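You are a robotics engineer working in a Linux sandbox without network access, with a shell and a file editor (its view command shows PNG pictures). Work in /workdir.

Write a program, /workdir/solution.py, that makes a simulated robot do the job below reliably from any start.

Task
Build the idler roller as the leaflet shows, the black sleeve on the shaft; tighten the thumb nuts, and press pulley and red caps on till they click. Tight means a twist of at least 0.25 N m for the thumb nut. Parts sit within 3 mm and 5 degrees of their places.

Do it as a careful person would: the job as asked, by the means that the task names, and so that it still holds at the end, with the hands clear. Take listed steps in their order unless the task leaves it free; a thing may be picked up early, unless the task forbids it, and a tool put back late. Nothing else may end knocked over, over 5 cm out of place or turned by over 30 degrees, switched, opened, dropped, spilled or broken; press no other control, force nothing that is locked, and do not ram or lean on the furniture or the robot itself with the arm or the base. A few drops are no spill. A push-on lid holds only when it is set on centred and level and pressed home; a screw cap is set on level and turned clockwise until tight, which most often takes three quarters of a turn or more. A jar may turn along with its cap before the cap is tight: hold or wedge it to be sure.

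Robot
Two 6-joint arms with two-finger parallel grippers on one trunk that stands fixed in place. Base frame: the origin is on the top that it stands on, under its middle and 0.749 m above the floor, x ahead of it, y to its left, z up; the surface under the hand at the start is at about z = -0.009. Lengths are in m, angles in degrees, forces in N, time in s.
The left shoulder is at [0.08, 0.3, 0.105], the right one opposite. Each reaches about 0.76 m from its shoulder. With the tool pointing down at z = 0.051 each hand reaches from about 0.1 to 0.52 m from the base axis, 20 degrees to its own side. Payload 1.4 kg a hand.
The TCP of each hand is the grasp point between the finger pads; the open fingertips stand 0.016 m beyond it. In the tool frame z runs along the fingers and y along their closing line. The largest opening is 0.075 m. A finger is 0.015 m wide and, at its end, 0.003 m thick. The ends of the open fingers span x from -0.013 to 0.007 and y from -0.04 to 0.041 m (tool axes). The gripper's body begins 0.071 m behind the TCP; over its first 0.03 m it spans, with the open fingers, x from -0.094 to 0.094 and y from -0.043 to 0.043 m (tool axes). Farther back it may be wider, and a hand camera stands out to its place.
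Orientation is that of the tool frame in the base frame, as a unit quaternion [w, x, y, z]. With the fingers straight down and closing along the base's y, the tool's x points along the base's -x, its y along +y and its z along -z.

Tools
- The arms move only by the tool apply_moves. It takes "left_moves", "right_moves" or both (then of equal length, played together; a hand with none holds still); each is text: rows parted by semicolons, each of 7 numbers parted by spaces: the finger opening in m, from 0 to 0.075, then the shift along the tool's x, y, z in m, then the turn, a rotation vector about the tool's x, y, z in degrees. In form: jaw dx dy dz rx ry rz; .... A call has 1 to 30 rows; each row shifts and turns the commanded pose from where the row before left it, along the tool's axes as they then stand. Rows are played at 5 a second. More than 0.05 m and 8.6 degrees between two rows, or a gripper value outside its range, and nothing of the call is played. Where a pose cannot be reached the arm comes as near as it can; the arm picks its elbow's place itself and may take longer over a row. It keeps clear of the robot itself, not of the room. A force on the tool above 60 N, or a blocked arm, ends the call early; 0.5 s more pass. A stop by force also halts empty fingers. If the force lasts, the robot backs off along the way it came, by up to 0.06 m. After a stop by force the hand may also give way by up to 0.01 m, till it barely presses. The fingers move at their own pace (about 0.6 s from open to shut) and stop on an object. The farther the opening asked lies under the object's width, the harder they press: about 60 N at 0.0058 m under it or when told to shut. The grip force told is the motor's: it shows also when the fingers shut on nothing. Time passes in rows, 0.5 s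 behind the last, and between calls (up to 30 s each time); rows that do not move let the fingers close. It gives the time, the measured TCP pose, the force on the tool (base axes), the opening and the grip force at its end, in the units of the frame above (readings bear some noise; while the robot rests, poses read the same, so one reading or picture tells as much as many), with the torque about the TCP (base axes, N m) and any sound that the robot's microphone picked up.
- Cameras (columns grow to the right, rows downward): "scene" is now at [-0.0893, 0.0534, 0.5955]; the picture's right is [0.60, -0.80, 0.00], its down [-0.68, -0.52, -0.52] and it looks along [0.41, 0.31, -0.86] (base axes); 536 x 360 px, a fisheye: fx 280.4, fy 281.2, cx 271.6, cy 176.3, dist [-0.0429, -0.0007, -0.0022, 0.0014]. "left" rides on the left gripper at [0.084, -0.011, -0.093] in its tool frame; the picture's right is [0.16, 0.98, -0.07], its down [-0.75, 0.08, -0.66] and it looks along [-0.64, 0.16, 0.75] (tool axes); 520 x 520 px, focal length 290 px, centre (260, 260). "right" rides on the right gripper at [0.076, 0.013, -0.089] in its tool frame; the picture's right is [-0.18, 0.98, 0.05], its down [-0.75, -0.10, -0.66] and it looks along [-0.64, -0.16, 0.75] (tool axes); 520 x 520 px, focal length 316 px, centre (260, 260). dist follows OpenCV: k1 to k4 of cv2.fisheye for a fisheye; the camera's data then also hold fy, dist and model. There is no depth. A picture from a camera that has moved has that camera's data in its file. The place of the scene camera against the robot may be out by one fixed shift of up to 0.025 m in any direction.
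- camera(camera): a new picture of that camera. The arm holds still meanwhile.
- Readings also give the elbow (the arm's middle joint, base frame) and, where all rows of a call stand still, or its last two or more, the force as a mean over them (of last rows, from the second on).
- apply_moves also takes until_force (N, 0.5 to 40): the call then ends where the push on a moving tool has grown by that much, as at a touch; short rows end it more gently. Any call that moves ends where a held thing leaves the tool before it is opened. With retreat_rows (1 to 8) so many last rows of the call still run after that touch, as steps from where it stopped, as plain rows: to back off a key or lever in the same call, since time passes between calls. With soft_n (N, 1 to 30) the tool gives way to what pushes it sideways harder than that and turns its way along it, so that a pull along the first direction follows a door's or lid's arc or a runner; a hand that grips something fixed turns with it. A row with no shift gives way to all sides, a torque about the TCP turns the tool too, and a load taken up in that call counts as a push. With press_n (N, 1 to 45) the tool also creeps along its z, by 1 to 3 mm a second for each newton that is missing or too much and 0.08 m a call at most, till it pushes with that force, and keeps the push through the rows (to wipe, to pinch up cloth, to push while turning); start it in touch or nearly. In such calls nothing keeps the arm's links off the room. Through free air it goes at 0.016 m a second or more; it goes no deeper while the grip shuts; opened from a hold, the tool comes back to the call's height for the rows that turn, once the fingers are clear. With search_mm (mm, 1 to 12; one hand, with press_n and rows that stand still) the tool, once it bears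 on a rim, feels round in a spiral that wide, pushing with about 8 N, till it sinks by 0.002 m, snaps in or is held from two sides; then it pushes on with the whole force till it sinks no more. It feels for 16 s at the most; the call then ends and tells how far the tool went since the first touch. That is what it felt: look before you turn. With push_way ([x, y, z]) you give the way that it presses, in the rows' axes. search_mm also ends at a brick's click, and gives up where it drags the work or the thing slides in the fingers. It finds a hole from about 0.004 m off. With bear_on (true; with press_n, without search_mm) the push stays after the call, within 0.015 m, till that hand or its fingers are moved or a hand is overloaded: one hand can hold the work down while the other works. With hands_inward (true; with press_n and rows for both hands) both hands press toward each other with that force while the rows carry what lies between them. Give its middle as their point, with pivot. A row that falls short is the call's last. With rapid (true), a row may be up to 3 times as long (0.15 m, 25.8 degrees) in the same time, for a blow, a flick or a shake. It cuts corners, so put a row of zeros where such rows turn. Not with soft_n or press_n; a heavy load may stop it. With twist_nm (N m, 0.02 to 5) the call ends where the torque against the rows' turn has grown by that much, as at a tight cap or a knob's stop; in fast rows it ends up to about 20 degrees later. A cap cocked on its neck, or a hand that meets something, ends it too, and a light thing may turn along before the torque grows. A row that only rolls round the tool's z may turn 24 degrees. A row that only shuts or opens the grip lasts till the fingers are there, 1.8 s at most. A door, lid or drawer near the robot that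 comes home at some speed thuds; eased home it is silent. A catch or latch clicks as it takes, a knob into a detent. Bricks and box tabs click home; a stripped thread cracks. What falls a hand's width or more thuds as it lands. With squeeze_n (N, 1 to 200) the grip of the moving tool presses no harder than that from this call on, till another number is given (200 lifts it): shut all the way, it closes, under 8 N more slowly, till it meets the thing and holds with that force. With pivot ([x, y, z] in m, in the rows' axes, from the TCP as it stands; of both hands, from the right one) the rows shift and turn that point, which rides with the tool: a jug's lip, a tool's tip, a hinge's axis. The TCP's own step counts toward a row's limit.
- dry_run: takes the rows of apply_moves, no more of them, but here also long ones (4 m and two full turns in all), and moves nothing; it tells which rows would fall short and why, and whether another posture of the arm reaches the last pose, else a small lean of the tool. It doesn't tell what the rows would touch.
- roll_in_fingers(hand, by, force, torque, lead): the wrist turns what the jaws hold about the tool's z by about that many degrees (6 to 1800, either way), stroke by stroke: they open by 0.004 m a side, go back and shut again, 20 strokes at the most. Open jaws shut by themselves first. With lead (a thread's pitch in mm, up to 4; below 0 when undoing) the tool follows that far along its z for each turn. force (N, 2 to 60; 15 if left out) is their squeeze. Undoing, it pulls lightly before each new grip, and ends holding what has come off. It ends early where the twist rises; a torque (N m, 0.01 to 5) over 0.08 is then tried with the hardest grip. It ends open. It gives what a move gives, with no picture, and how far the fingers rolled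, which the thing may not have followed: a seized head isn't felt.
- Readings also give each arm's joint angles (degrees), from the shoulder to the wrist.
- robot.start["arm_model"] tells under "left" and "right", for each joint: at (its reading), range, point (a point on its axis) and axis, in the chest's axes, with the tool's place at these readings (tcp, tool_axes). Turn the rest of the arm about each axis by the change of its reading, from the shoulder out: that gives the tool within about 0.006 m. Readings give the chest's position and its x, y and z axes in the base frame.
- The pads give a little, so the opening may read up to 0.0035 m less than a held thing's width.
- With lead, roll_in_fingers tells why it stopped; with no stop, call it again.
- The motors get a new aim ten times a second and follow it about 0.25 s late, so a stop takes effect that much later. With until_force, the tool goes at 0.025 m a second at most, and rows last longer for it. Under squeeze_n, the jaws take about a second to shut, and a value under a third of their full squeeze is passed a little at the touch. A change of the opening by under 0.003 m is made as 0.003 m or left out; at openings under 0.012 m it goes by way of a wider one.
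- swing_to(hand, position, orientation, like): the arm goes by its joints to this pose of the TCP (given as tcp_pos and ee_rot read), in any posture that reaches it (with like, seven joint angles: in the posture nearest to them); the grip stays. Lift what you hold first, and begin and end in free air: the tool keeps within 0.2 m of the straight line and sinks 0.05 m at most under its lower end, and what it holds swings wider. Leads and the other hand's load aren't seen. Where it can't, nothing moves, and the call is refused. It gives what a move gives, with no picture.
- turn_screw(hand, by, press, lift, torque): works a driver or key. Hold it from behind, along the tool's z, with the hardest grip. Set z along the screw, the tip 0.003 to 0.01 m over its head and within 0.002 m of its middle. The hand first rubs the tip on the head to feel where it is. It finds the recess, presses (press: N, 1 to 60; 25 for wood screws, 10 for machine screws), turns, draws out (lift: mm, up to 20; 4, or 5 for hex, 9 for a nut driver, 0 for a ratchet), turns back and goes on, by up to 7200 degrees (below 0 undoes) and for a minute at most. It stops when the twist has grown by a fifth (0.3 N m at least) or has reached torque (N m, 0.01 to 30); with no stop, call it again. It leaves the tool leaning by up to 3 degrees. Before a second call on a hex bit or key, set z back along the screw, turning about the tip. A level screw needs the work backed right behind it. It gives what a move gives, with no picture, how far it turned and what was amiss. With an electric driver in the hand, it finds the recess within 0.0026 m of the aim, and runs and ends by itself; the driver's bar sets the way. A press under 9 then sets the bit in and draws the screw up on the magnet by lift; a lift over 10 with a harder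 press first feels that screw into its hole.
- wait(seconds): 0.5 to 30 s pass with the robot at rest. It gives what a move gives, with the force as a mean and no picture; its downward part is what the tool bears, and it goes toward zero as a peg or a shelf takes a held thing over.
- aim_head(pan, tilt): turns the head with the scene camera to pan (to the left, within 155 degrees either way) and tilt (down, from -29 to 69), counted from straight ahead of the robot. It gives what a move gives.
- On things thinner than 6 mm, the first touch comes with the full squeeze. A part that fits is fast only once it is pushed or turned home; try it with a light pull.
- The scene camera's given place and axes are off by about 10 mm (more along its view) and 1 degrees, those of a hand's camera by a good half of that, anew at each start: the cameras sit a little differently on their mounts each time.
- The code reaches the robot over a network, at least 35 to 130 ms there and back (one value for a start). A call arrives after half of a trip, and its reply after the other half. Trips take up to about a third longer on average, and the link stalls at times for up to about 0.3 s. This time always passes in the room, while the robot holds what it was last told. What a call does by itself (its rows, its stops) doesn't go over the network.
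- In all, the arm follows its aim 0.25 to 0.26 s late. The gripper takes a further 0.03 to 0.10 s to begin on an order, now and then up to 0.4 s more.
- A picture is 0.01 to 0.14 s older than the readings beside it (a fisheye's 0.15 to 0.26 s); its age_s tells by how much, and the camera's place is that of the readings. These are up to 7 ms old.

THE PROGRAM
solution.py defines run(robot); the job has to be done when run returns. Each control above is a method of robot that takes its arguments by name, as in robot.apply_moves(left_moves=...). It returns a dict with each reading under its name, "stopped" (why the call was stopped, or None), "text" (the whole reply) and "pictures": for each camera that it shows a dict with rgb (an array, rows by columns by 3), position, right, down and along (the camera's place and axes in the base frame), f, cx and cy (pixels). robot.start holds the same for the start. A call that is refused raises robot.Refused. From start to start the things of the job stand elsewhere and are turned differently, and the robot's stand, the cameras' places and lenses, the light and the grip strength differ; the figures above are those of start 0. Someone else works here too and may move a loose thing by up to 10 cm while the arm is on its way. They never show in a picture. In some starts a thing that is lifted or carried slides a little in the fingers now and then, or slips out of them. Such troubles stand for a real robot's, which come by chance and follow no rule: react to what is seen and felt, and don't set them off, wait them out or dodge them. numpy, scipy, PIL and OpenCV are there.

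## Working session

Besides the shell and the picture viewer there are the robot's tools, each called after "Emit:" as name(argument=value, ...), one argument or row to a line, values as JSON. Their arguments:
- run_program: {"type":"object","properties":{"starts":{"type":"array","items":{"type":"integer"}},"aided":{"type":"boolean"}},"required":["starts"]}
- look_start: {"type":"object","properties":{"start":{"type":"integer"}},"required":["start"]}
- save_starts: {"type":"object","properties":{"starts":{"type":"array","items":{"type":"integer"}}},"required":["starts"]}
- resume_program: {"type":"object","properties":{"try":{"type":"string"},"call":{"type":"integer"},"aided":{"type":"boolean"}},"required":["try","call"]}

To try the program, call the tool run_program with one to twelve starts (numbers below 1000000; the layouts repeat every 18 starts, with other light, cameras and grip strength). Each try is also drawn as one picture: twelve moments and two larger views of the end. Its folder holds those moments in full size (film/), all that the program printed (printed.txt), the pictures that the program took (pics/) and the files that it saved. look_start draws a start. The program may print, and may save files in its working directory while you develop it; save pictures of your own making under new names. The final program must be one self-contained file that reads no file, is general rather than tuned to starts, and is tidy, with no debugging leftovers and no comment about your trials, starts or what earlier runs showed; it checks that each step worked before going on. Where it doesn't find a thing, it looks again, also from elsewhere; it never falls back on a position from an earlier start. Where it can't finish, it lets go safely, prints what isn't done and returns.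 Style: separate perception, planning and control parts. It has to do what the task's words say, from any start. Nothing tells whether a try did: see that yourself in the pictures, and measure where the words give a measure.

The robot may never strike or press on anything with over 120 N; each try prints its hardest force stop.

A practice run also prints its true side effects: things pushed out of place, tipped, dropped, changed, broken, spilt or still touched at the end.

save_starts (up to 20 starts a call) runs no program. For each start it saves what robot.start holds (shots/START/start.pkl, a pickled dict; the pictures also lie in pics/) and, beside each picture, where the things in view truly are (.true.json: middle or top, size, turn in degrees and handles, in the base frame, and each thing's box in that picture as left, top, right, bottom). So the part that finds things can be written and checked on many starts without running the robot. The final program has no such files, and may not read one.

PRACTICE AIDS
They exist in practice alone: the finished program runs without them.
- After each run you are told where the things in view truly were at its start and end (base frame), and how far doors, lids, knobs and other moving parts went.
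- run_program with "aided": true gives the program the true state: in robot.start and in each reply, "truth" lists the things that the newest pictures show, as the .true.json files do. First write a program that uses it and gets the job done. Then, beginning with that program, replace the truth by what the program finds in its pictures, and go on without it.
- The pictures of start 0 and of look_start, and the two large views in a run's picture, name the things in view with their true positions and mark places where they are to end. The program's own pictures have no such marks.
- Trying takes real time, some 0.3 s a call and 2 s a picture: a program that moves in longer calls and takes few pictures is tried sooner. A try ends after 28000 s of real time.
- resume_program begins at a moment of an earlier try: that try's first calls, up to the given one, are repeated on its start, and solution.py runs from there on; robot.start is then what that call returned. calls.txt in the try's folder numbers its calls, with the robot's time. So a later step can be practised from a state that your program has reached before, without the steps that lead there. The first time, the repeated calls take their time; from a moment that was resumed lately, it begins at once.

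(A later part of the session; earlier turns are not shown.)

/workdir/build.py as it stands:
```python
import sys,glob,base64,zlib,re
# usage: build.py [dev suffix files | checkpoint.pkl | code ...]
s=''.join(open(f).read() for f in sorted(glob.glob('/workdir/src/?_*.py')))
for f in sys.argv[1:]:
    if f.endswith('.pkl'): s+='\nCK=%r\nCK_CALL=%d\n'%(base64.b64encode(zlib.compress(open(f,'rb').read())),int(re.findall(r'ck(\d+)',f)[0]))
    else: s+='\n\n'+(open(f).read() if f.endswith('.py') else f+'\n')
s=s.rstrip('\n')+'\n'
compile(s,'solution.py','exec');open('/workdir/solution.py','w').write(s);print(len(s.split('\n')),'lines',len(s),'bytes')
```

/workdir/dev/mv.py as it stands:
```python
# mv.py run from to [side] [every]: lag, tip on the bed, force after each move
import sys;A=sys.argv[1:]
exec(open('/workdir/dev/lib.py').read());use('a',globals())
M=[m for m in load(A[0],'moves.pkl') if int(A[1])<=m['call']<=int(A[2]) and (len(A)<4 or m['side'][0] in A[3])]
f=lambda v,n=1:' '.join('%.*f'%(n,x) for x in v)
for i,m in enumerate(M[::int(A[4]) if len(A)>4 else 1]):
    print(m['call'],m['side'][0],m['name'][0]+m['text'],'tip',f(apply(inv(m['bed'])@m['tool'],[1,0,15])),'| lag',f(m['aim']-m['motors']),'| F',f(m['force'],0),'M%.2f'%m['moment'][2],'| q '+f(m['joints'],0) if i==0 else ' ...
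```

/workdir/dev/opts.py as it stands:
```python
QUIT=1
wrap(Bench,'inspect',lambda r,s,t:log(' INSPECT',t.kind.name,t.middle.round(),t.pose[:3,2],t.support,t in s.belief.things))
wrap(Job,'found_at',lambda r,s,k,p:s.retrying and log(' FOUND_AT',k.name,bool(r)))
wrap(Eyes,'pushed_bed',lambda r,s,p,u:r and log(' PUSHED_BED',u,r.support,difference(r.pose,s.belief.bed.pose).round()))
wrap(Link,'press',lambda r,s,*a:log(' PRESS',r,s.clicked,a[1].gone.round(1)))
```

```bash
cd /workdir && python build.py dev/harness.py dev/opts.py "ATTEMPTS=4" runs/059_start102/ck0706.pkl "STOP=12"
```

```text
3119 lines 427919 bytes
```

Emit:
resume_program(
  try="059_start102",
  call=706,
  aided=true,
)

```text
start 102: the simulator could not run this start; take another
```

```bash
cd /workdir; ls runs | tail -4; ls runs/058_start102 | grep ck | tail -2; df -h /workdir /tmp | cat; du -sh runs
```

```text
059_start92
059_start94
059_start95
059_start99
ck0546.pkl
ck0693.pkl
Filesystem      Size  Used Avail Use% Mounted on
/dev/vda        252G   11G   72G  13% /
/dev/vda        252G   11G   72G  13% /
8.4G	runs
```

```bash
cd /workdir && python build.py dev/harness.py dev/opts.py "ATTEMPTS=4" runs/058_start102/ck0693.pkl "STOP=12"
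```

```text
3119 lines 446899 bytes
```

Emit:
resume_program(
  try="058_start102",
  call=693,
  aided=true,
)

```text
start 102: the program ran to its end; ended at 1582 s after 296 calls; force stops 0; side effects: none; picture: runs/061_start102/film.png
truly, at the start (base frame, m): bearing bed middle [0.243, -0.221, 0.025], turned -107.0 degrees; bearing shell middle [0.168, 0.14, 0.008], turned 84.0 degrees; bearing shell middle [0.195, 0.088, 0.007], turned 94.0 degrees; bearing shell middle [0.177, 0.04, 0.008], turned 67.0 degrees; bearing shell middle [0.22, -0.016, 0.008], turned -173.0 degrees; idler shaft middle [0.343, 0.072, 0.015], turned 4.0 degrees; roller sleeve middle [0.274, 0.113, 0.019], turned 4.0 degrees; bearing cap middle [0.301, -0.502, 0.012], turned 169.0 degrees; belt pulley middle [0.28, 0.011, 0.019], turned 4.0 degrees; thumb nut middle [0.186, -0.473, 0.01], turned 63.0 degrees; thumb nut middle [0.178, -0.527, 0.01], turned 162.0 degrees; thumb nut middle [0.147, -0.614, 0.01], turned -49.0 degrees; idler roller leaflet middle [0.505, -0.395, 0.13], turned -94.0 degrees; idler shaft tray middle [0.264, 0.066, 0.008], turned -86.0 degrees; idler cap tray middle [0.23, -0.522, 0.003], turned -99.0 degrees
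truly, at the end (base frame, m): bearing bed middle [0.242, -0.221, 0.025], turned -109.0 degrees; bearing shell middle [0.225, -0.271, 0.037], turned 71.0 degrees; bearing shell middle [0.259, -0.171, 0.037], turned -108.0 degrees; roller sleeve middle [0.241, -0.222, 0.029], turned 161.0 degrees; bearing cap middle [0.259, -0.171, 0.042], turned 71.0 degrees; bearing cap middle [0.224, -0.271, 0.042], turned -109.0 degrees; belt pulley middle [0.217, -0.294, 0.03], turned 161.0 degrees; thumb nut middle [0.198, -0.407, 0.01], turned 137.0 degrees; thumb nut middle [0.2, -0.262, 0.051], turned 73.0 degrees; thumb nut middle [0.249, -0.279, 0.051], turned 109.0 degrees; idler cap tray middle [0.23, -0.522, 0.003], turned -99.0 degrees; idler roller leaflet middle [0.505, -0.395, 0.13], turned -94.0 degrees; idler shaft tray middle [0.264, 0.066, 0.008], turned -86.0 degrees
```

```bash
cd /workdir; grep "twist\|PRINT\|grip\|RESULT" runs/061_start102/log.txt | cut -c1-110 | awk '{$2="";print}' | head -100; python dev/mv.py 061_start102 715 760 r 1 | cut -c1-110
```

```text
703  grip 22.0 22.65 [ 0.1 0. -0.3 0. 0. 0. ]
722  twist 0.08 3 False 0 [-0.06 0.21 0.08] 22.0
728  grip 21.6 22.65 [1.1 0. 0. 0. 0. 0. ]
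729  twist 0.07 11 False 0 [-0.22 0.09 0.07] 21.6
735  grip 21.8 22.66 [-0.1 0. -1.2 0. 0. 0. ]
736  twist 0.06 11 False 0 [0.03 0.12 0.06] 21.8
742  grip 22.0 22.66 [ 0.6 0. -1.2 0. 0. 0. ]
743  twist 0.08 11 False 0 [-0.05 0.03 0.08] 22.0
750  grip 21.6 22.66 [-0.1 0. -0.2 0. 0. 0. ]
751  twist 0.08 11 False 0 [-0.13 0.16 0.08] 21.6
757  grip 21.8 22.67 [ 0.9 0. -0.8 0. 0. 0. ]
758  twist 0.04 11 False 0 [0.03 0.17 0.04] 21.8
765  grip 22.0 22.67 [ 0. 0. -0.2 0. 0. 0. ]
766  twist 0.07 11 False 0 [-0.07 0.17 0.07] 22.0
772  grip 21.6 22.68 [ 0.4 0. -0.7 0. 0. 0. ]
773  twist 0.05 11 False 0 [-0.08 0.09 0.05] 21.6
780  grip 21.8 22.68 [0.3 0. 0.1 0. 0. 0. ]
781  twist 0.05 11 False 0 [-0.03 0.06 0.05] 21.8
787  grip 22.0 22.68 [ 0.8 0. -0.5 0. 0. 0. ]
788  twist 0.07 11 False 0 [0.04 0.13 0.07] 22.0
794  grip 21.7 22.68 [0.7 0. 0.5 0. 0. 0. ]
795  twist 0.12 11 False 0 [-0.08 0.08 0.12] 21.6
801  grip 21.8 22.68 [ 0.5 0. -0.8 0. 0. 0. ]
802  twist 0.07 11 False 0 [0.09 0.1 0.07] 21.7
808  grip 22.0 22.68 [-0.3 0. 0.2 0. 0. 0. ]
812  twist 0.07 11 True 0 [-0.13 0.23 0.06] 22.0
818  grip 21.7 22.69 [0.9 0. 0.3 0. 0. 0. ]
822  twist 0.11 11 True 0 [-0.07 0.16 0.06] 21.6
829  grip 21.8 22.69 [ 0.9 0. -0.8 0. 0. 0. ]
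833  twist 0.11 11 True 0 [0.07 0.1 0.11] 21.7
839  grip 22.0 22.69 [ 0.3 0. -0.1 0. 0. 0. ]
843  twist 0.11 11 True 0 [-0.15 0.09 0.11] 22.0
849  grip 21.7 22.69 [ 0.9 0. -0.8 0. 0. 0. ]
853  twist 0.1 11 True 0 [0. 0.05 0.06] 21.7
859  grip 21.8 22.71 [ 0.6 0. -0.1 0. 0. 0. ]
863  twist 0.11 11 True 0 [-0.09 0.01 0.1 ] 21.7
869  grip 22.0 22.71 [ 0.6 0. -0.6 0. 0. 0. ]
873  twist 0.12 11 True 0 [0.05 0.16 0.08] 22.0
879  grip 21.7 22.71 [ 0.3 0. -1.2 0. 0. 0. ]
883  twist 0.09 11 True 0 [0.01 0.15 0.06] 21.7
890  grip 21.7 22.71 [ 0.3 0. -0. 0. 0. 0. ]
894  twist 0.09 11 True 0 [-0.06 0.01 0.07] 21.7
900  grip 22.0 22.71 [0.1 0. 0. 0. 0. 0. ]
904  twist 0.08 11 True 0 [-0.02 0.16 0.07] 22.0
910  grip 21.7 22.71 [ 0.6 0. -0.7 0. 0. 0. ]
914  twist 0.09 11 True 0 [0.03 0.1 0.07] 21.7
920  grip 21.8 22.72 [ 0.6 0. -0.7 0. 0. 0. ]
924  twist 0.1 11 True 0 [-0.13 0.08 0.1 ] 21.8
930  grip 22.0 22.72 [-0.4 0. 0.5 0. 0. 0. ]
934  twist 0.09 11 True 0 [0.12 0.18 0.04] 22.0
940  grip 21.7 22.72 [ 0.3 0. -0.2 0. 0. 0. ]
944  twist 0.11 11 True 0 [0.13 0.08 0.09] 21.6
950  grip 21.8 22.72 [ 0.4 0. -0.5 0. 0. 0. ]
954  twist 0.1 11 True 0 [0.12 0.08 0.1 ] 21.7
960  grip 22.0 22.72 [-0.1 0. -0.2 0. 0. 0. ]
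964  twist 0.15 11 True 0 [0.06 0.22 0.15] 22.0
970  grip 21.8 22.72 [-0.3 0. 0.1 0. 0. 0. ]
972  twist 0.44 11 True 0 [-0.08 0. 0.44] 21.6
980  grip 21.7 22.72 [-0.2 0. 0.6 0. 0. 0. ]
982  twist 0.52 11 True 1 [-0.19 0.11 0.52] 21.7
989  == RESULT 11 True she[-52.8 -0.2 26. ]/0 she[52.8 0.2 26. ]/0 she[52.8 0.2 40. ]/180 she[-52.8
715 r aJ tip 50.0 -26.3 70.1 | lag 0.2 -0.7 0.6 -0.3 -0.6 -0.5 | F 2 -1 -0 M0.03 | q -21 -7 41 -14 20 -39
716 r aJ tip 50.1 -26.3 70.4 | lag -0.5 -0.6 0.6 -0.3 -0.6 1.1 | F 3 -1 -0 M-0.06 
717 r aJ tip 51.3 -26.0 69.7 | lag -0.2 0.5 0.6 -0.3 -0.6 0.7 | F 0 0 1 M-0.03 
718 r aJ tip 51.3 -26.1 69.7 | lag 0.6 0.5 0.6 -0.3 -0.6 -1.1 | F 1 -1 1 M0.04 
719 r aJ tip 50.2 -26.2 69.6 | lag 0.3 0.5 0.6 -0.3 -0.5 -0.6 | F 1 -1 1 M0.04 
721 r aJ tip 49.9 -27.4 61.0 | lag 0.3 1.9 0.7 0.2 -0.6 -0.8 | F -1 -4 9 M-0.07 
722 r aJ tip 50.1 -26.8 60.3 | lag -0.3 -0.8 0.6 -0.7 1.4 -0.3 | F 3 -0 2 M0.08 
723 r aJ tip 50.0 -26.8 60.3 | lag 0.0 -0.1 -0.3 0.2 0.3 0.1 | F 1 -1 -2 M0.02 
724 r aJ tip 50.0 -26.8 60.3 | lag -0.0 -0.1 -0.3 0.2 0.3 0.1 | F 0 1 1 M0.03 
725 r aJ tip 53.3 -29.5 71.9 | lag 0.1 0.8 -1.0 0.9 -0.8 1.1 | F -4 -1 -2 M-0.04 
727 r aJ tip 52.9 -27.7 62.1 | lag 0.1 1.0 0.5 -0.6 -0.7 1.1 | F -0 -0 2 M-0.09 
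728 r aJ tip 52.9 -27.6 61.9 | lag 0.1 1.0 0.5 -0.6 -0.7 1.0 | F 0 1 3 M-0.01 
729 r aJ tip 51.1 -27.1 61.2 | lag -0.4 -0.6 0.7 -0.9 1.5 -0.9 | F 3 -1 2 M0.07 
730 r aJ tip 51.1 -27.1 61.3 | lag 0.0 -0.1 -0.3 0.2 0.3 0.0 | F -1 0 -1 M0.02 
731 r aJ tip 51.0 -27.1 61.3 | lag 0.0 -0.1 -0.3 0.2 0.3 0.0 | F -0 0 -0 M0.02 
732 r aJ tip 53.6 -30.7 71.7 | lag 0.1 1.1 -1.3 1.0 -0.8 1.0 | F -4 -0 -0 M-0.05 
734 r aJ tip 53.6 -28.9 61.9 | lag -0.4 0.8 0.5 -0.8 -0.9 0.7 | F 0 1 1 M-0.05 
735 r aJ tip 53.8 -29.3 61.4 | lag -0.4 0.8 0.3 -0.7 -0.9 0.7 | F 2 1 3 M0.00 
736 r aJ tip 50.0 -28.2 60.6 | lag -0.4 -0.7 0.8 -1.0 1.6 -1.0 | F 1 -3 2 M0.06 
737 r aJ tip 49.9 -28.2 60.7 | lag -0.0 -0.1 -0.3 0.2 0.3 -0.0 | F -1 -2 2 M0.03 
738 r aJ tip 49.9 -28.2 60.7 | lag -0.0 -0.1 -0.3 0.2 0.3 -0.0 | F -0 -0 0 M-0.02 
739 r aJ tip 53.6 -30.2 71.2 | lag 0.2 1.0 -1.3 1.0 -0.9 1.0 | F -3 -1 0 M-0.05 
741 r aJ tip 53.6 -28.7 61.0 | lag 0.2 0.8 0.4 -0.6 -0.9 0.8 | F 1 -1 2 M-0.05 
742 r aJ tip 53.7 -28.6 60.9 | lag 0.2 0.7 0.4 -0.6 -0.8 0.8 | F 2 1 2 M-0.02 
743 r aJ tip 50.4 -27.7 60.2 | lag -0.5 -0.9 0.9 -1.0 1.6 -1.4 | F 1 -2 2 M0.08 
744 r aJ tip 50.4 -27.8 60.2 | lag -0.0 -0.1 -0.3 0.2 0.3 -0.0 | F -0 -0 -0 M-0.02 
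745 r aJ tip 50.4 -27.8 60.2 | lag -0.1 -0.1 -0.3 0.2 0.3 -0.0 | F -1 -0 0 M0.05 
746 r aJ tip 52.9 -30.4 71.3 | lag 0.1 1.1 -1.3 1.1 -1.0 1.2 | F -2 -0 -1 M-0.05 
748 r aJ tip 52.9 -29.8 61.2 | lag -0.7 0.8 0.3 -0.7 -1.0 1.1 | F -1 1 2 M-0.04 
749 r aJ tip 53.5 -28.7 61.8 | lag -0.6 -1.0 0.2 -0.5 -0.8 -0.5 | F 3 0 0 M0.03 
750 r aJ tip 53.5 -28.6 61.8 | lag -0.6 -1.0 0.2 -0.5 -0.8 -0.4 | F 2 2 1 M0.06 
751 r aJ tip 50.7 -27.7 60.9 | lag -0.4 -0.3 0.5 -0.8 1.6 -0.6 | F 2 -1 2 M0.08 
752 r aJ tip 50.7 -27.6 60.9 | lag 0.0 -0.1 -0.3 0.1 0.3 0.0 | F 0 -2 1 M-0.04 
753 r aJ tip 50.7 -27.5 61.0 | lag -0.0 -0.1 -0.2 0.1 0.3 -0.0 | F 1 -0 -0 M0.00 
754 r aJ tip 52.7 -29.6 70.3 | lag -0.0 0.9 -1.2 1.2 -0.9 1.2 | F -3 -0 -0 M-0.02 
756 r aJ tip 53.1 -28.4 61.0 | lag -0.6 0.5 0.5 -0.7 -0.9 1.0 | F -1 1 0 M-0.08 
757 r aJ tip 53.3 -28.3 60.7 | lag -0.5 0.5 0.5 -0.6 -0.9 1.0 | F 0 2 2 M0.06 
758 r aJ tip 51.1 -27.6 60.1 | lag -0.1 -0.4 0.4 -0.9 1.3 -0.9 | F 2 -2 1 M0.04 
759 r aJ tip 51.0 -27.5 60.1 | lag -0.0 -0.2 -0.2 0.2 0.3 -0.0 | F 1 -2 2 M0.01 
760 r aJ tip 51.0 -27.4 60.2 | lag -0.0 -0.2 -0.2 0.2 0.3 0.1 | F -0 0 0 M0.01 
```

```bash
cd /workdir && cat src/a_*.py src/b_*.py
```

```text
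"""Builds the idler roller with two arms, guided by the hand cameras.

Lengths are in mm and angles in degrees; poses are 4 x 4 matrices in the base frame.
The file has five parts: models, perception, planning, control and the job.
"""
import contextlib
import functools
import itertools
import re
from collections.abc import Callable
from dataclasses import dataclass

import cv2
import numpy as np
from numpy.lib.stride_tricks import sliding_window_view
from scipy.linalg import block_diag
from scipy.spatial.distance import cdist
from scipy.spatial.transform import Rotation

cv2.setNumThreads(1)


class Trouble(Exception):
    """A step did not work."""


class NoWay(Trouble):
    """An arm cannot get to where it should go, and has not set out."""


# ======================================================================================
# Models: geometry
# ======================================================================================

X, Y, Z = np.eye(3)


def norm(v):
    return np.linalg.norm(v, axis=-1)


def unit(v):
    v = np.asarray(v, float)
    return v / np.maximum(norm(v), 1e-12)[..., None]


def rot(vector):
    """Rotation matrix of a rotation vector."""
    return cv2.Rodrigues(np.radians(np.asarray(vector, float)))[0]


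def rotvec(matrix):
    return Rotation.from_matrix(matrix[:3, :3]).as_rotvec(degrees=True)


def pose(position=(0, 0, 0), matrix=np.eye(3)):
    result = np.eye(4)
    result[:3, :3], result[:3, 3] = matrix, position
    return result


def turn(vector):
    return pose(matrix=rot(vector))


def inv(frame):
    return pose(-frame[:3, :3].T @ frame[:3, 3], frame[:3, :3].T)


def apply(frame, points):
    return np.asarray(points, float) @ frame[:3, :3].T + frame[:3, 3]


def shifted(frame, shift):
    return pose(frame[:3, 3] + shift, frame[:3, :3])


def turned(frame, vector, about=None):
    """The frame turned by a rotation vector of the base frame, about a point or itself."""
    about = frame[:3, 3] if about is None else np.asarray(about)
    return pose(about, rot(vector)) @ shifted(frame, -about)


def swing(a, b):
    """The smallest rotation vector that takes direction a to direction b."""
    axis = np.cross(a, b)
    return unit(axis) * np.degrees(np.arctan2(norm(axis), np.dot(a, b)))


def angle(a, b):
    return np.degrees(np.arccos(np.clip(unit(a) @ unit(b), -1, 1)))


def bearing(v):
    return np.degrees(np.arctan2(v[1], v[0]))


def heading(yaw):
    return rot(Z * yaw)[:, 0]


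def gap(a, b):
    """Distance and angle between two poses."""
    cosine = (np.sum(a[:3, :3] * b[:3, :3]) - 1) / 2
    return norm(a[:3, 3] - b[:3, 3]), np.degrees(np.arccos(np.clip(cosine, -1, 1)))


def way_in(frame, shift):
    """Poses on a straight way that begins this shift away from the frame and ends at it."""
    return [shifted(frame, shift * share) for share in (1, 0.3, 0)]


def line(a, b, step, turn_step=6.0):
    """Poses on the straight way from a (left out) to b."""
    shift, vector = b[:3, 3] - a[:3, 3], rotvec(b @ inv(a))
    count = max(1, int(np.ceil(max(norm(shift) / step, norm(vector) / turn_step))))
    return [shifted(turned(a, vector * k / count), shift * k / count) for k in range(1, count + 1)]


# ======================================================================================
# Models: the arms
# ======================================================================================

SIDES = {"left": 1, "right": -1}
OPPOSITE = {"left": "right", "right": "left"}
DOWN = np.diag([-1.0, 1.0, -1.0])
JOINT_LOW = np.array([-148, -88, -88, -178, -88, -118.0])
JOINT_HIGH = np.array([148, 118, 85, -2, 88, 118.0])
JOINT_AXES = (Z, Y, Y, Y, X, Z)
LINKS = ((0, 0, 0), (20, 0, 0), (0, 0, 264), (245, 0, 60), (0, 0, -74), (0, 0, 0))
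WRIST_TO_TOOL = pose((-44, 0, -166.3), DOWN)


def arm_base(side):
    return np.array([60.0, 300.0 * SIDES[side], 105.0])


def link_frames(side, joints):
    frames, frame = [], pose(arm_base(side))
    for link, axis, value in zip(LINKS, JOINT_AXES, joints):
        frame = frame @ pose(link, rot(axis * value))
        frames.append(frame)
    return frames


def forward(side, joints):
    return link_frames(side, joints)[-1] @ WRIST_TO_TOOL


def jacobian(side, joints, point):
    """Shift of a point on the hand, and turn of the hand, for a degree of each joint."""
    frames = link_frames(side, joints)
    axes = np.array([frame[:3, :3] @ axis for frame, axis in zip(frames, JOINT_AXES)])
    levers = point - np.array([frame[:3, 3] for frame in frames])
    return np.hstack([np.radians(np.cross(axes, levers)), axes]).T


def inverse(side, tools):
    """Joint angles for a tool pose, or an array of poses; not a number where out of reach."""
    x, y, z = np.moveaxis((tools @ inv(WRIST_TO_TOOL))[..., :3, 3] - arm_base(side), -1, 0)
    yaw = np.arctan2(y, x)
    a, b, c = np.moveaxis(tools[..., :3, :3] @ DOWN, (-2, -1), (0, 1))
    a, b = np.cos(yaw) * a + np.sin(yaw) * b, np.cos(yaw) * b - np.sin(yaw) * a
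    pitch, lean, roll = np.arctan2(a[2], c[2]), np.arcsin(np.clip(-b[2], -1, 1)), np.arctan2(b[0], b[1])
    out = np.hypot(x, y) - LINKS[1][0] - LINKS[4][2] * np.sin(pitch)
    up = z - LINKS[4][2] * np.cos(pitch)
    upper, fore, span = norm(LINKS[2]), norm(LINKS[3]), np.hypot(out, up)
    span = np.where((span > 50) & (span < upper + fore + 5), np.minimum(span, upper + fore - 0.3), np.nan)
    shoulder = np.arctan2(out, up) - np.arccos((upper**2 + span**2 - fore**2) / (2 * upper * span))
    elbow = (np.pi - np.arccos((upper**2 + fore**2 - span**2) / (2 * upper * fore))
             - np.arctan2(LINKS[3][0], LINKS[3][2]))
    return np.degrees(np.stack([yaw, shoulder, elbow, pitch - shoulder - elbow, lean, roll], -1))


# ======================================================================================
# Models: solids, with their edges (for the cameras) and distances (for planning)
# ======================================================================================

ALONG_X = pose(matrix=np.array([Y, Z, X]).T)


def arc(centre, radius, start, end, count=16):
    angles = np.radians(np.linspace(start, end, count + 1))
    return list(zip(centre[0] + radius * np.cos(angles), centre[1] + radius * np.sin(angles)))


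def rectangle(a0, a1, b0, b1):
    return [(a0, b0), (a1, b0), (a1, b1), (a0, b1)]


def polygon_sides(polygon):
    """Start, end, outward normal and the previous side's normal of every side."""
    start = np.array(polygon, float)
    end = np.roll(start, -1, 0)
    way = np.sign(np.sum(start[:, 0] * end[:, 1] - start[:, 1] * end[:, 0]))
    normals = unit(end - start)[:, ::-1] * [way, -way]
    return zip(start, end, normals, np.roll(normals, 1, 0))


class Outline:
    """Signed distance to a polygon, from a table."""

    CELLS = 5.0

    def __init__(self, polygon):
        polygon = np.array(polygon, float)
        self.low = polygon.min(0) - 6
        self.size = np.ceil((polygon.max(0) + 6 - self.low) * self.CELLS).astype(int)
        inside = np.zeros(self.size[::-1], np.uint8)
        corners = np.round((polygon - self.low) * self.CELLS * 16).astype(np.int32)
        cv2.fillPoly(inside, [corners], 1, shift=4)
        self.table = (cv2.distanceTransform(1 - inside, cv2.DIST_L2, 5) + inside
                      - cv2.distanceTransform(inside, cv2.DIST_L2, 5)) / self.CELLS

    def __call__(self, a, b):
        i, j = (a - self.low[0]) * self.CELLS, (b - self.low[1]) * self.CELLS
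        column, row = np.clip(i, 0, self.size[0] - 1), np.clip(j, 0, self.size[1] - 1)
        return (self.table[(row + 0.5).astype(int), (column + 0.5).astype(int)]
                + np.hypot(i - column, j - row) / self.CELLS)


class Solid:
    """Points along edges; each edge is (start, end, normal of one face, of the other)."""

    def __init__(self, edges, frame, spacing):
        start, end, first, second = (np.array(column, float) for column in zip(*edges))
        counts = np.maximum(1, np.round(norm(end - start) / spacing + 0.013)).astype(int)
        index = np.repeat(np.arange(len(counts)), counts)
        share = np.concatenate([(np.arange(count) + 0.5) / count for count in counts])
        self.points = apply(frame, start[index] + (end - start)[index] * share[:, None])
        self.tangents, self.first, self.second = (
            unit(v)[index] @ frame[:3, :3].T for v in (end - start, first, second))
        self.lengths = (norm(end - start) / counts)[index]
        corners = apply(frame, np.vstack([start, end]))
        self.low, self.high, self.local = corners.min(0), corners.max(0), inv(frame)


class Prism(Solid):
    def __init__(self, polygon, z0, z1, frame=np.eye(4), spacing=2.0):
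        edges = []
        for a, b, normal, before in polygon_sides(polygon):
            edges += [([*a, z0], [*b, z0], [*normal, 0], -Z), ([*a, z1], [*b, z1], [*normal, 0], Z),
                      ([*a, z0], [*a, z1], [*normal, 0], [*before, 0])]
        super().__init__(edges, frame, spacing)
        self.outline, self.z0, self.z1 = Outline(polygon), z0, z1

    def distance(self, points):
        x, y, z = np.moveaxis(apply(self.local, points), -1, 0)
        return np.maximum(self.outline(x, y), np.maximum(self.z0 - z, z - self.z1))


class Box(Solid):
    """An obstacle only: its one edge is its diagonal."""

    def __init__(self, *bounds):
        super().__init__([(bounds[::2], bounds[1::2], Z, Z)], np.eye(4), 2.0)

    def distance(self, points):
        outside = np.maximum(self.low - points, points - self.high)
        return norm(np.maximum(outside, 0)) + np.minimum(outside.max(-1), 0)


class Lathe(Solid):
    """A profile of (radius, z) turned about z, fully or through the half with y > 0."""

    def __init__(self, profile, frame=np.eye(4), half=False, facets=40, spacing=1.5):
        def at(p, t):
            return [p[0] * np.cos(t), p[0] * np.sin(t), p[1]]

        h = np.pi / facets
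        angles = 2 * h * np.arange(facets // 2 if half else facets)
        edges = []
        for a, b, normal, before in polygon_sides(profile):
            if a[0] > 0:
                edges += [(at(a, t), at(a, t + 2 * h), at(normal, t + h), at(before, t + h))
                          for t in angles]
            if a[0] + b[0] > 0 and abs(normal[0]) > 0.05:
                edges += [(at(a, t), at(b, t), at(normal, t - h), at(normal, t + h))
                          for t in angles[int(half):]]
            if half:
                edges += [(at(a, t), at(b, t), at(normal, t), -Y) for t in (0, np.pi)]
        super().__init__(edges, frame, spacing)
        self.outline, self.half = Outline([(r or -5, z) for r, z in profile]), half

    def distance(self, points):
        x, y, z = np.moveaxis(apply(self.local, points), -1, 0)
        distance = self.outline(np.hypot(x, y), z)
        return np.maximum(distance, -y) if self.half else distance


class Mouth(Solid):
    """The rim of a hole in a face that looks along z: an edge without a body."""

    def __init__(self, radius, frame):
        sides = polygon_sides(arc((0, 0), radius, 0, 342, 19))
        super().__init__([([*a, 0], [*b, 0], Z, -Z * 0) for a, b, _, _ in sides], frame, 1.5)

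    def distance(self, points):
        return np.full(points.shape[:-1], np.inf)


class Finger(Solid):
    """A finger, lofted through four rails that run from its tip to its root."""

    def __init__(self, rails):
        def normal(a, k):
            b = (a + 1) % 4
            n = np.cross(rails[b, k + 1] - rails[a, k], rails[a, k + 1] - rails[b, k])
            outward = rails[[a, b], k:k + 2].mean((0, 1)) - rails[:, k:k + 2].mean((0, 1))
            return n * np.sign(n @ outward)

        edges = [(rails[a, 0], rails[(a + 1) % 4, 0], normal(a, 0), Z) for a in range(4)]
        edges += [(rails[a, k], rails[a, k + 1], normal(a, k), normal((a - 1) % 4, k))
                  for a in range(4) for k in range(rails.shape[1] - 1)]
        super().__init__(edges, np.eye(4), 2.0)
        self.rails = rails[:, ::-1]

    def distance(self, points):
        x, y, z = np.moveaxis(points, -1, 0)
        corners = [[np.interp(z, rail[:, 2], rail[:, k]) for k in (0, 1)] for rail in self.rails]
        way = np.sign(self.rails[1, 0, 1] - self.rails[0, 0, 1])
        sides = [way * ((x - ax) * (by - ay) - (y - ay) * (bx - ax)) / np.hypot(bx - ax, by - ay)
                 for (ax, ay), (bx, by) in zip(corners, corners[1:] + corners[:1])]
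        return np.maximum.reduce([*sides, z - self.high[2], self.low[2] - z])


class Shape:
    """A union of solids, scaled."""

    def __init__(self, solids, scale=1.0):
        self.solids, self.scale = solids, scale
        self.points, self.lengths, self.tangents, self.first, self.second = (
            np.concatenate([getattr(solid, name) for solid in solids])
            for name in ("points", "lengths", "tangents", "first", "second"))
        self.points = self.points * scale
        self.weights = np.minimum(self.lengths / 1.5, 1.0)
        self.round = len(solids) == 1 and isinstance(solids[0], Lathe) and not solids[0].half
        self.sharp = np.sum(self.first * self.second, 1) < 0.6
        self.low, self.high = self.points.min(0), self.points.max(0)
        self.middle, self.radius = (self.low + self.high) / 2, norm(self.high - self.low) / 2

    def distance(self, points):
        return np.min([solid.distance(points / self.scale) for solid in self.solids], 0) * self.scale

    def hides(self, eye, points, depth=0.25):
        """Which points' lines of sight pass more than depth inside this shape."""
        points, eye = points / self.scale, eye / self.scale
        hidden = np.zeros(len(points), bool)
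        ray = np.where(eye == points, 1e-9, eye - points)
        grow = max(0.0, -depth)
        for solid in self.solids:
            a, b = (solid.low - grow - points) / ray, (solid.high + grow - points) / ray
            enter = np.maximum(np.minimum(a, b).max(1), 0)
            leave = np.minimum(np.maximum(a, b).min(1), 1)
            i = np.flatnonzero((leave > enter + 1e-3) & ~hidden)
            if len(i):
                t = enter[i, None] + (leave - enter)[i, None] * np.linspace(0.01, 0.99, 24)
                samples = points[i, None] + t[..., None] * ray[i, None]
                hidden[i] = solid.distance(samples).min(1) < -depth
        return hidden

    def contour(self, eye):
        """Indices of the points on outlines and sharp edges that are seen from eye."""
        ray = eye - self.points
        first, second = np.sum(ray * self.first, 1) > 0, np.sum(ray * self.second, 1) > 0
        index = np.flatnonzero((first != second) | (self.sharp & first))
        return index[~self.hides(eye, self.points[index])]

    @functools.lru_cache(maxsize=None)
    def _coarse_contour(self, direction):
        index = self.contour(self.middle + unit(direction) * max(220.0, 3 * self.radius))
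        along = np.cumsum(self.lengths[index])
        return index[np.searchsorted(along, (np.arange(90) + 0.5) / 90 * along[-1])]

    def coarse_contour(self, eye):
        """Evenly spread contour points for about this direction of view."""
        return self._coarse_contour(tuple(np.round(unit(eye - self.middle) * 9)))
```

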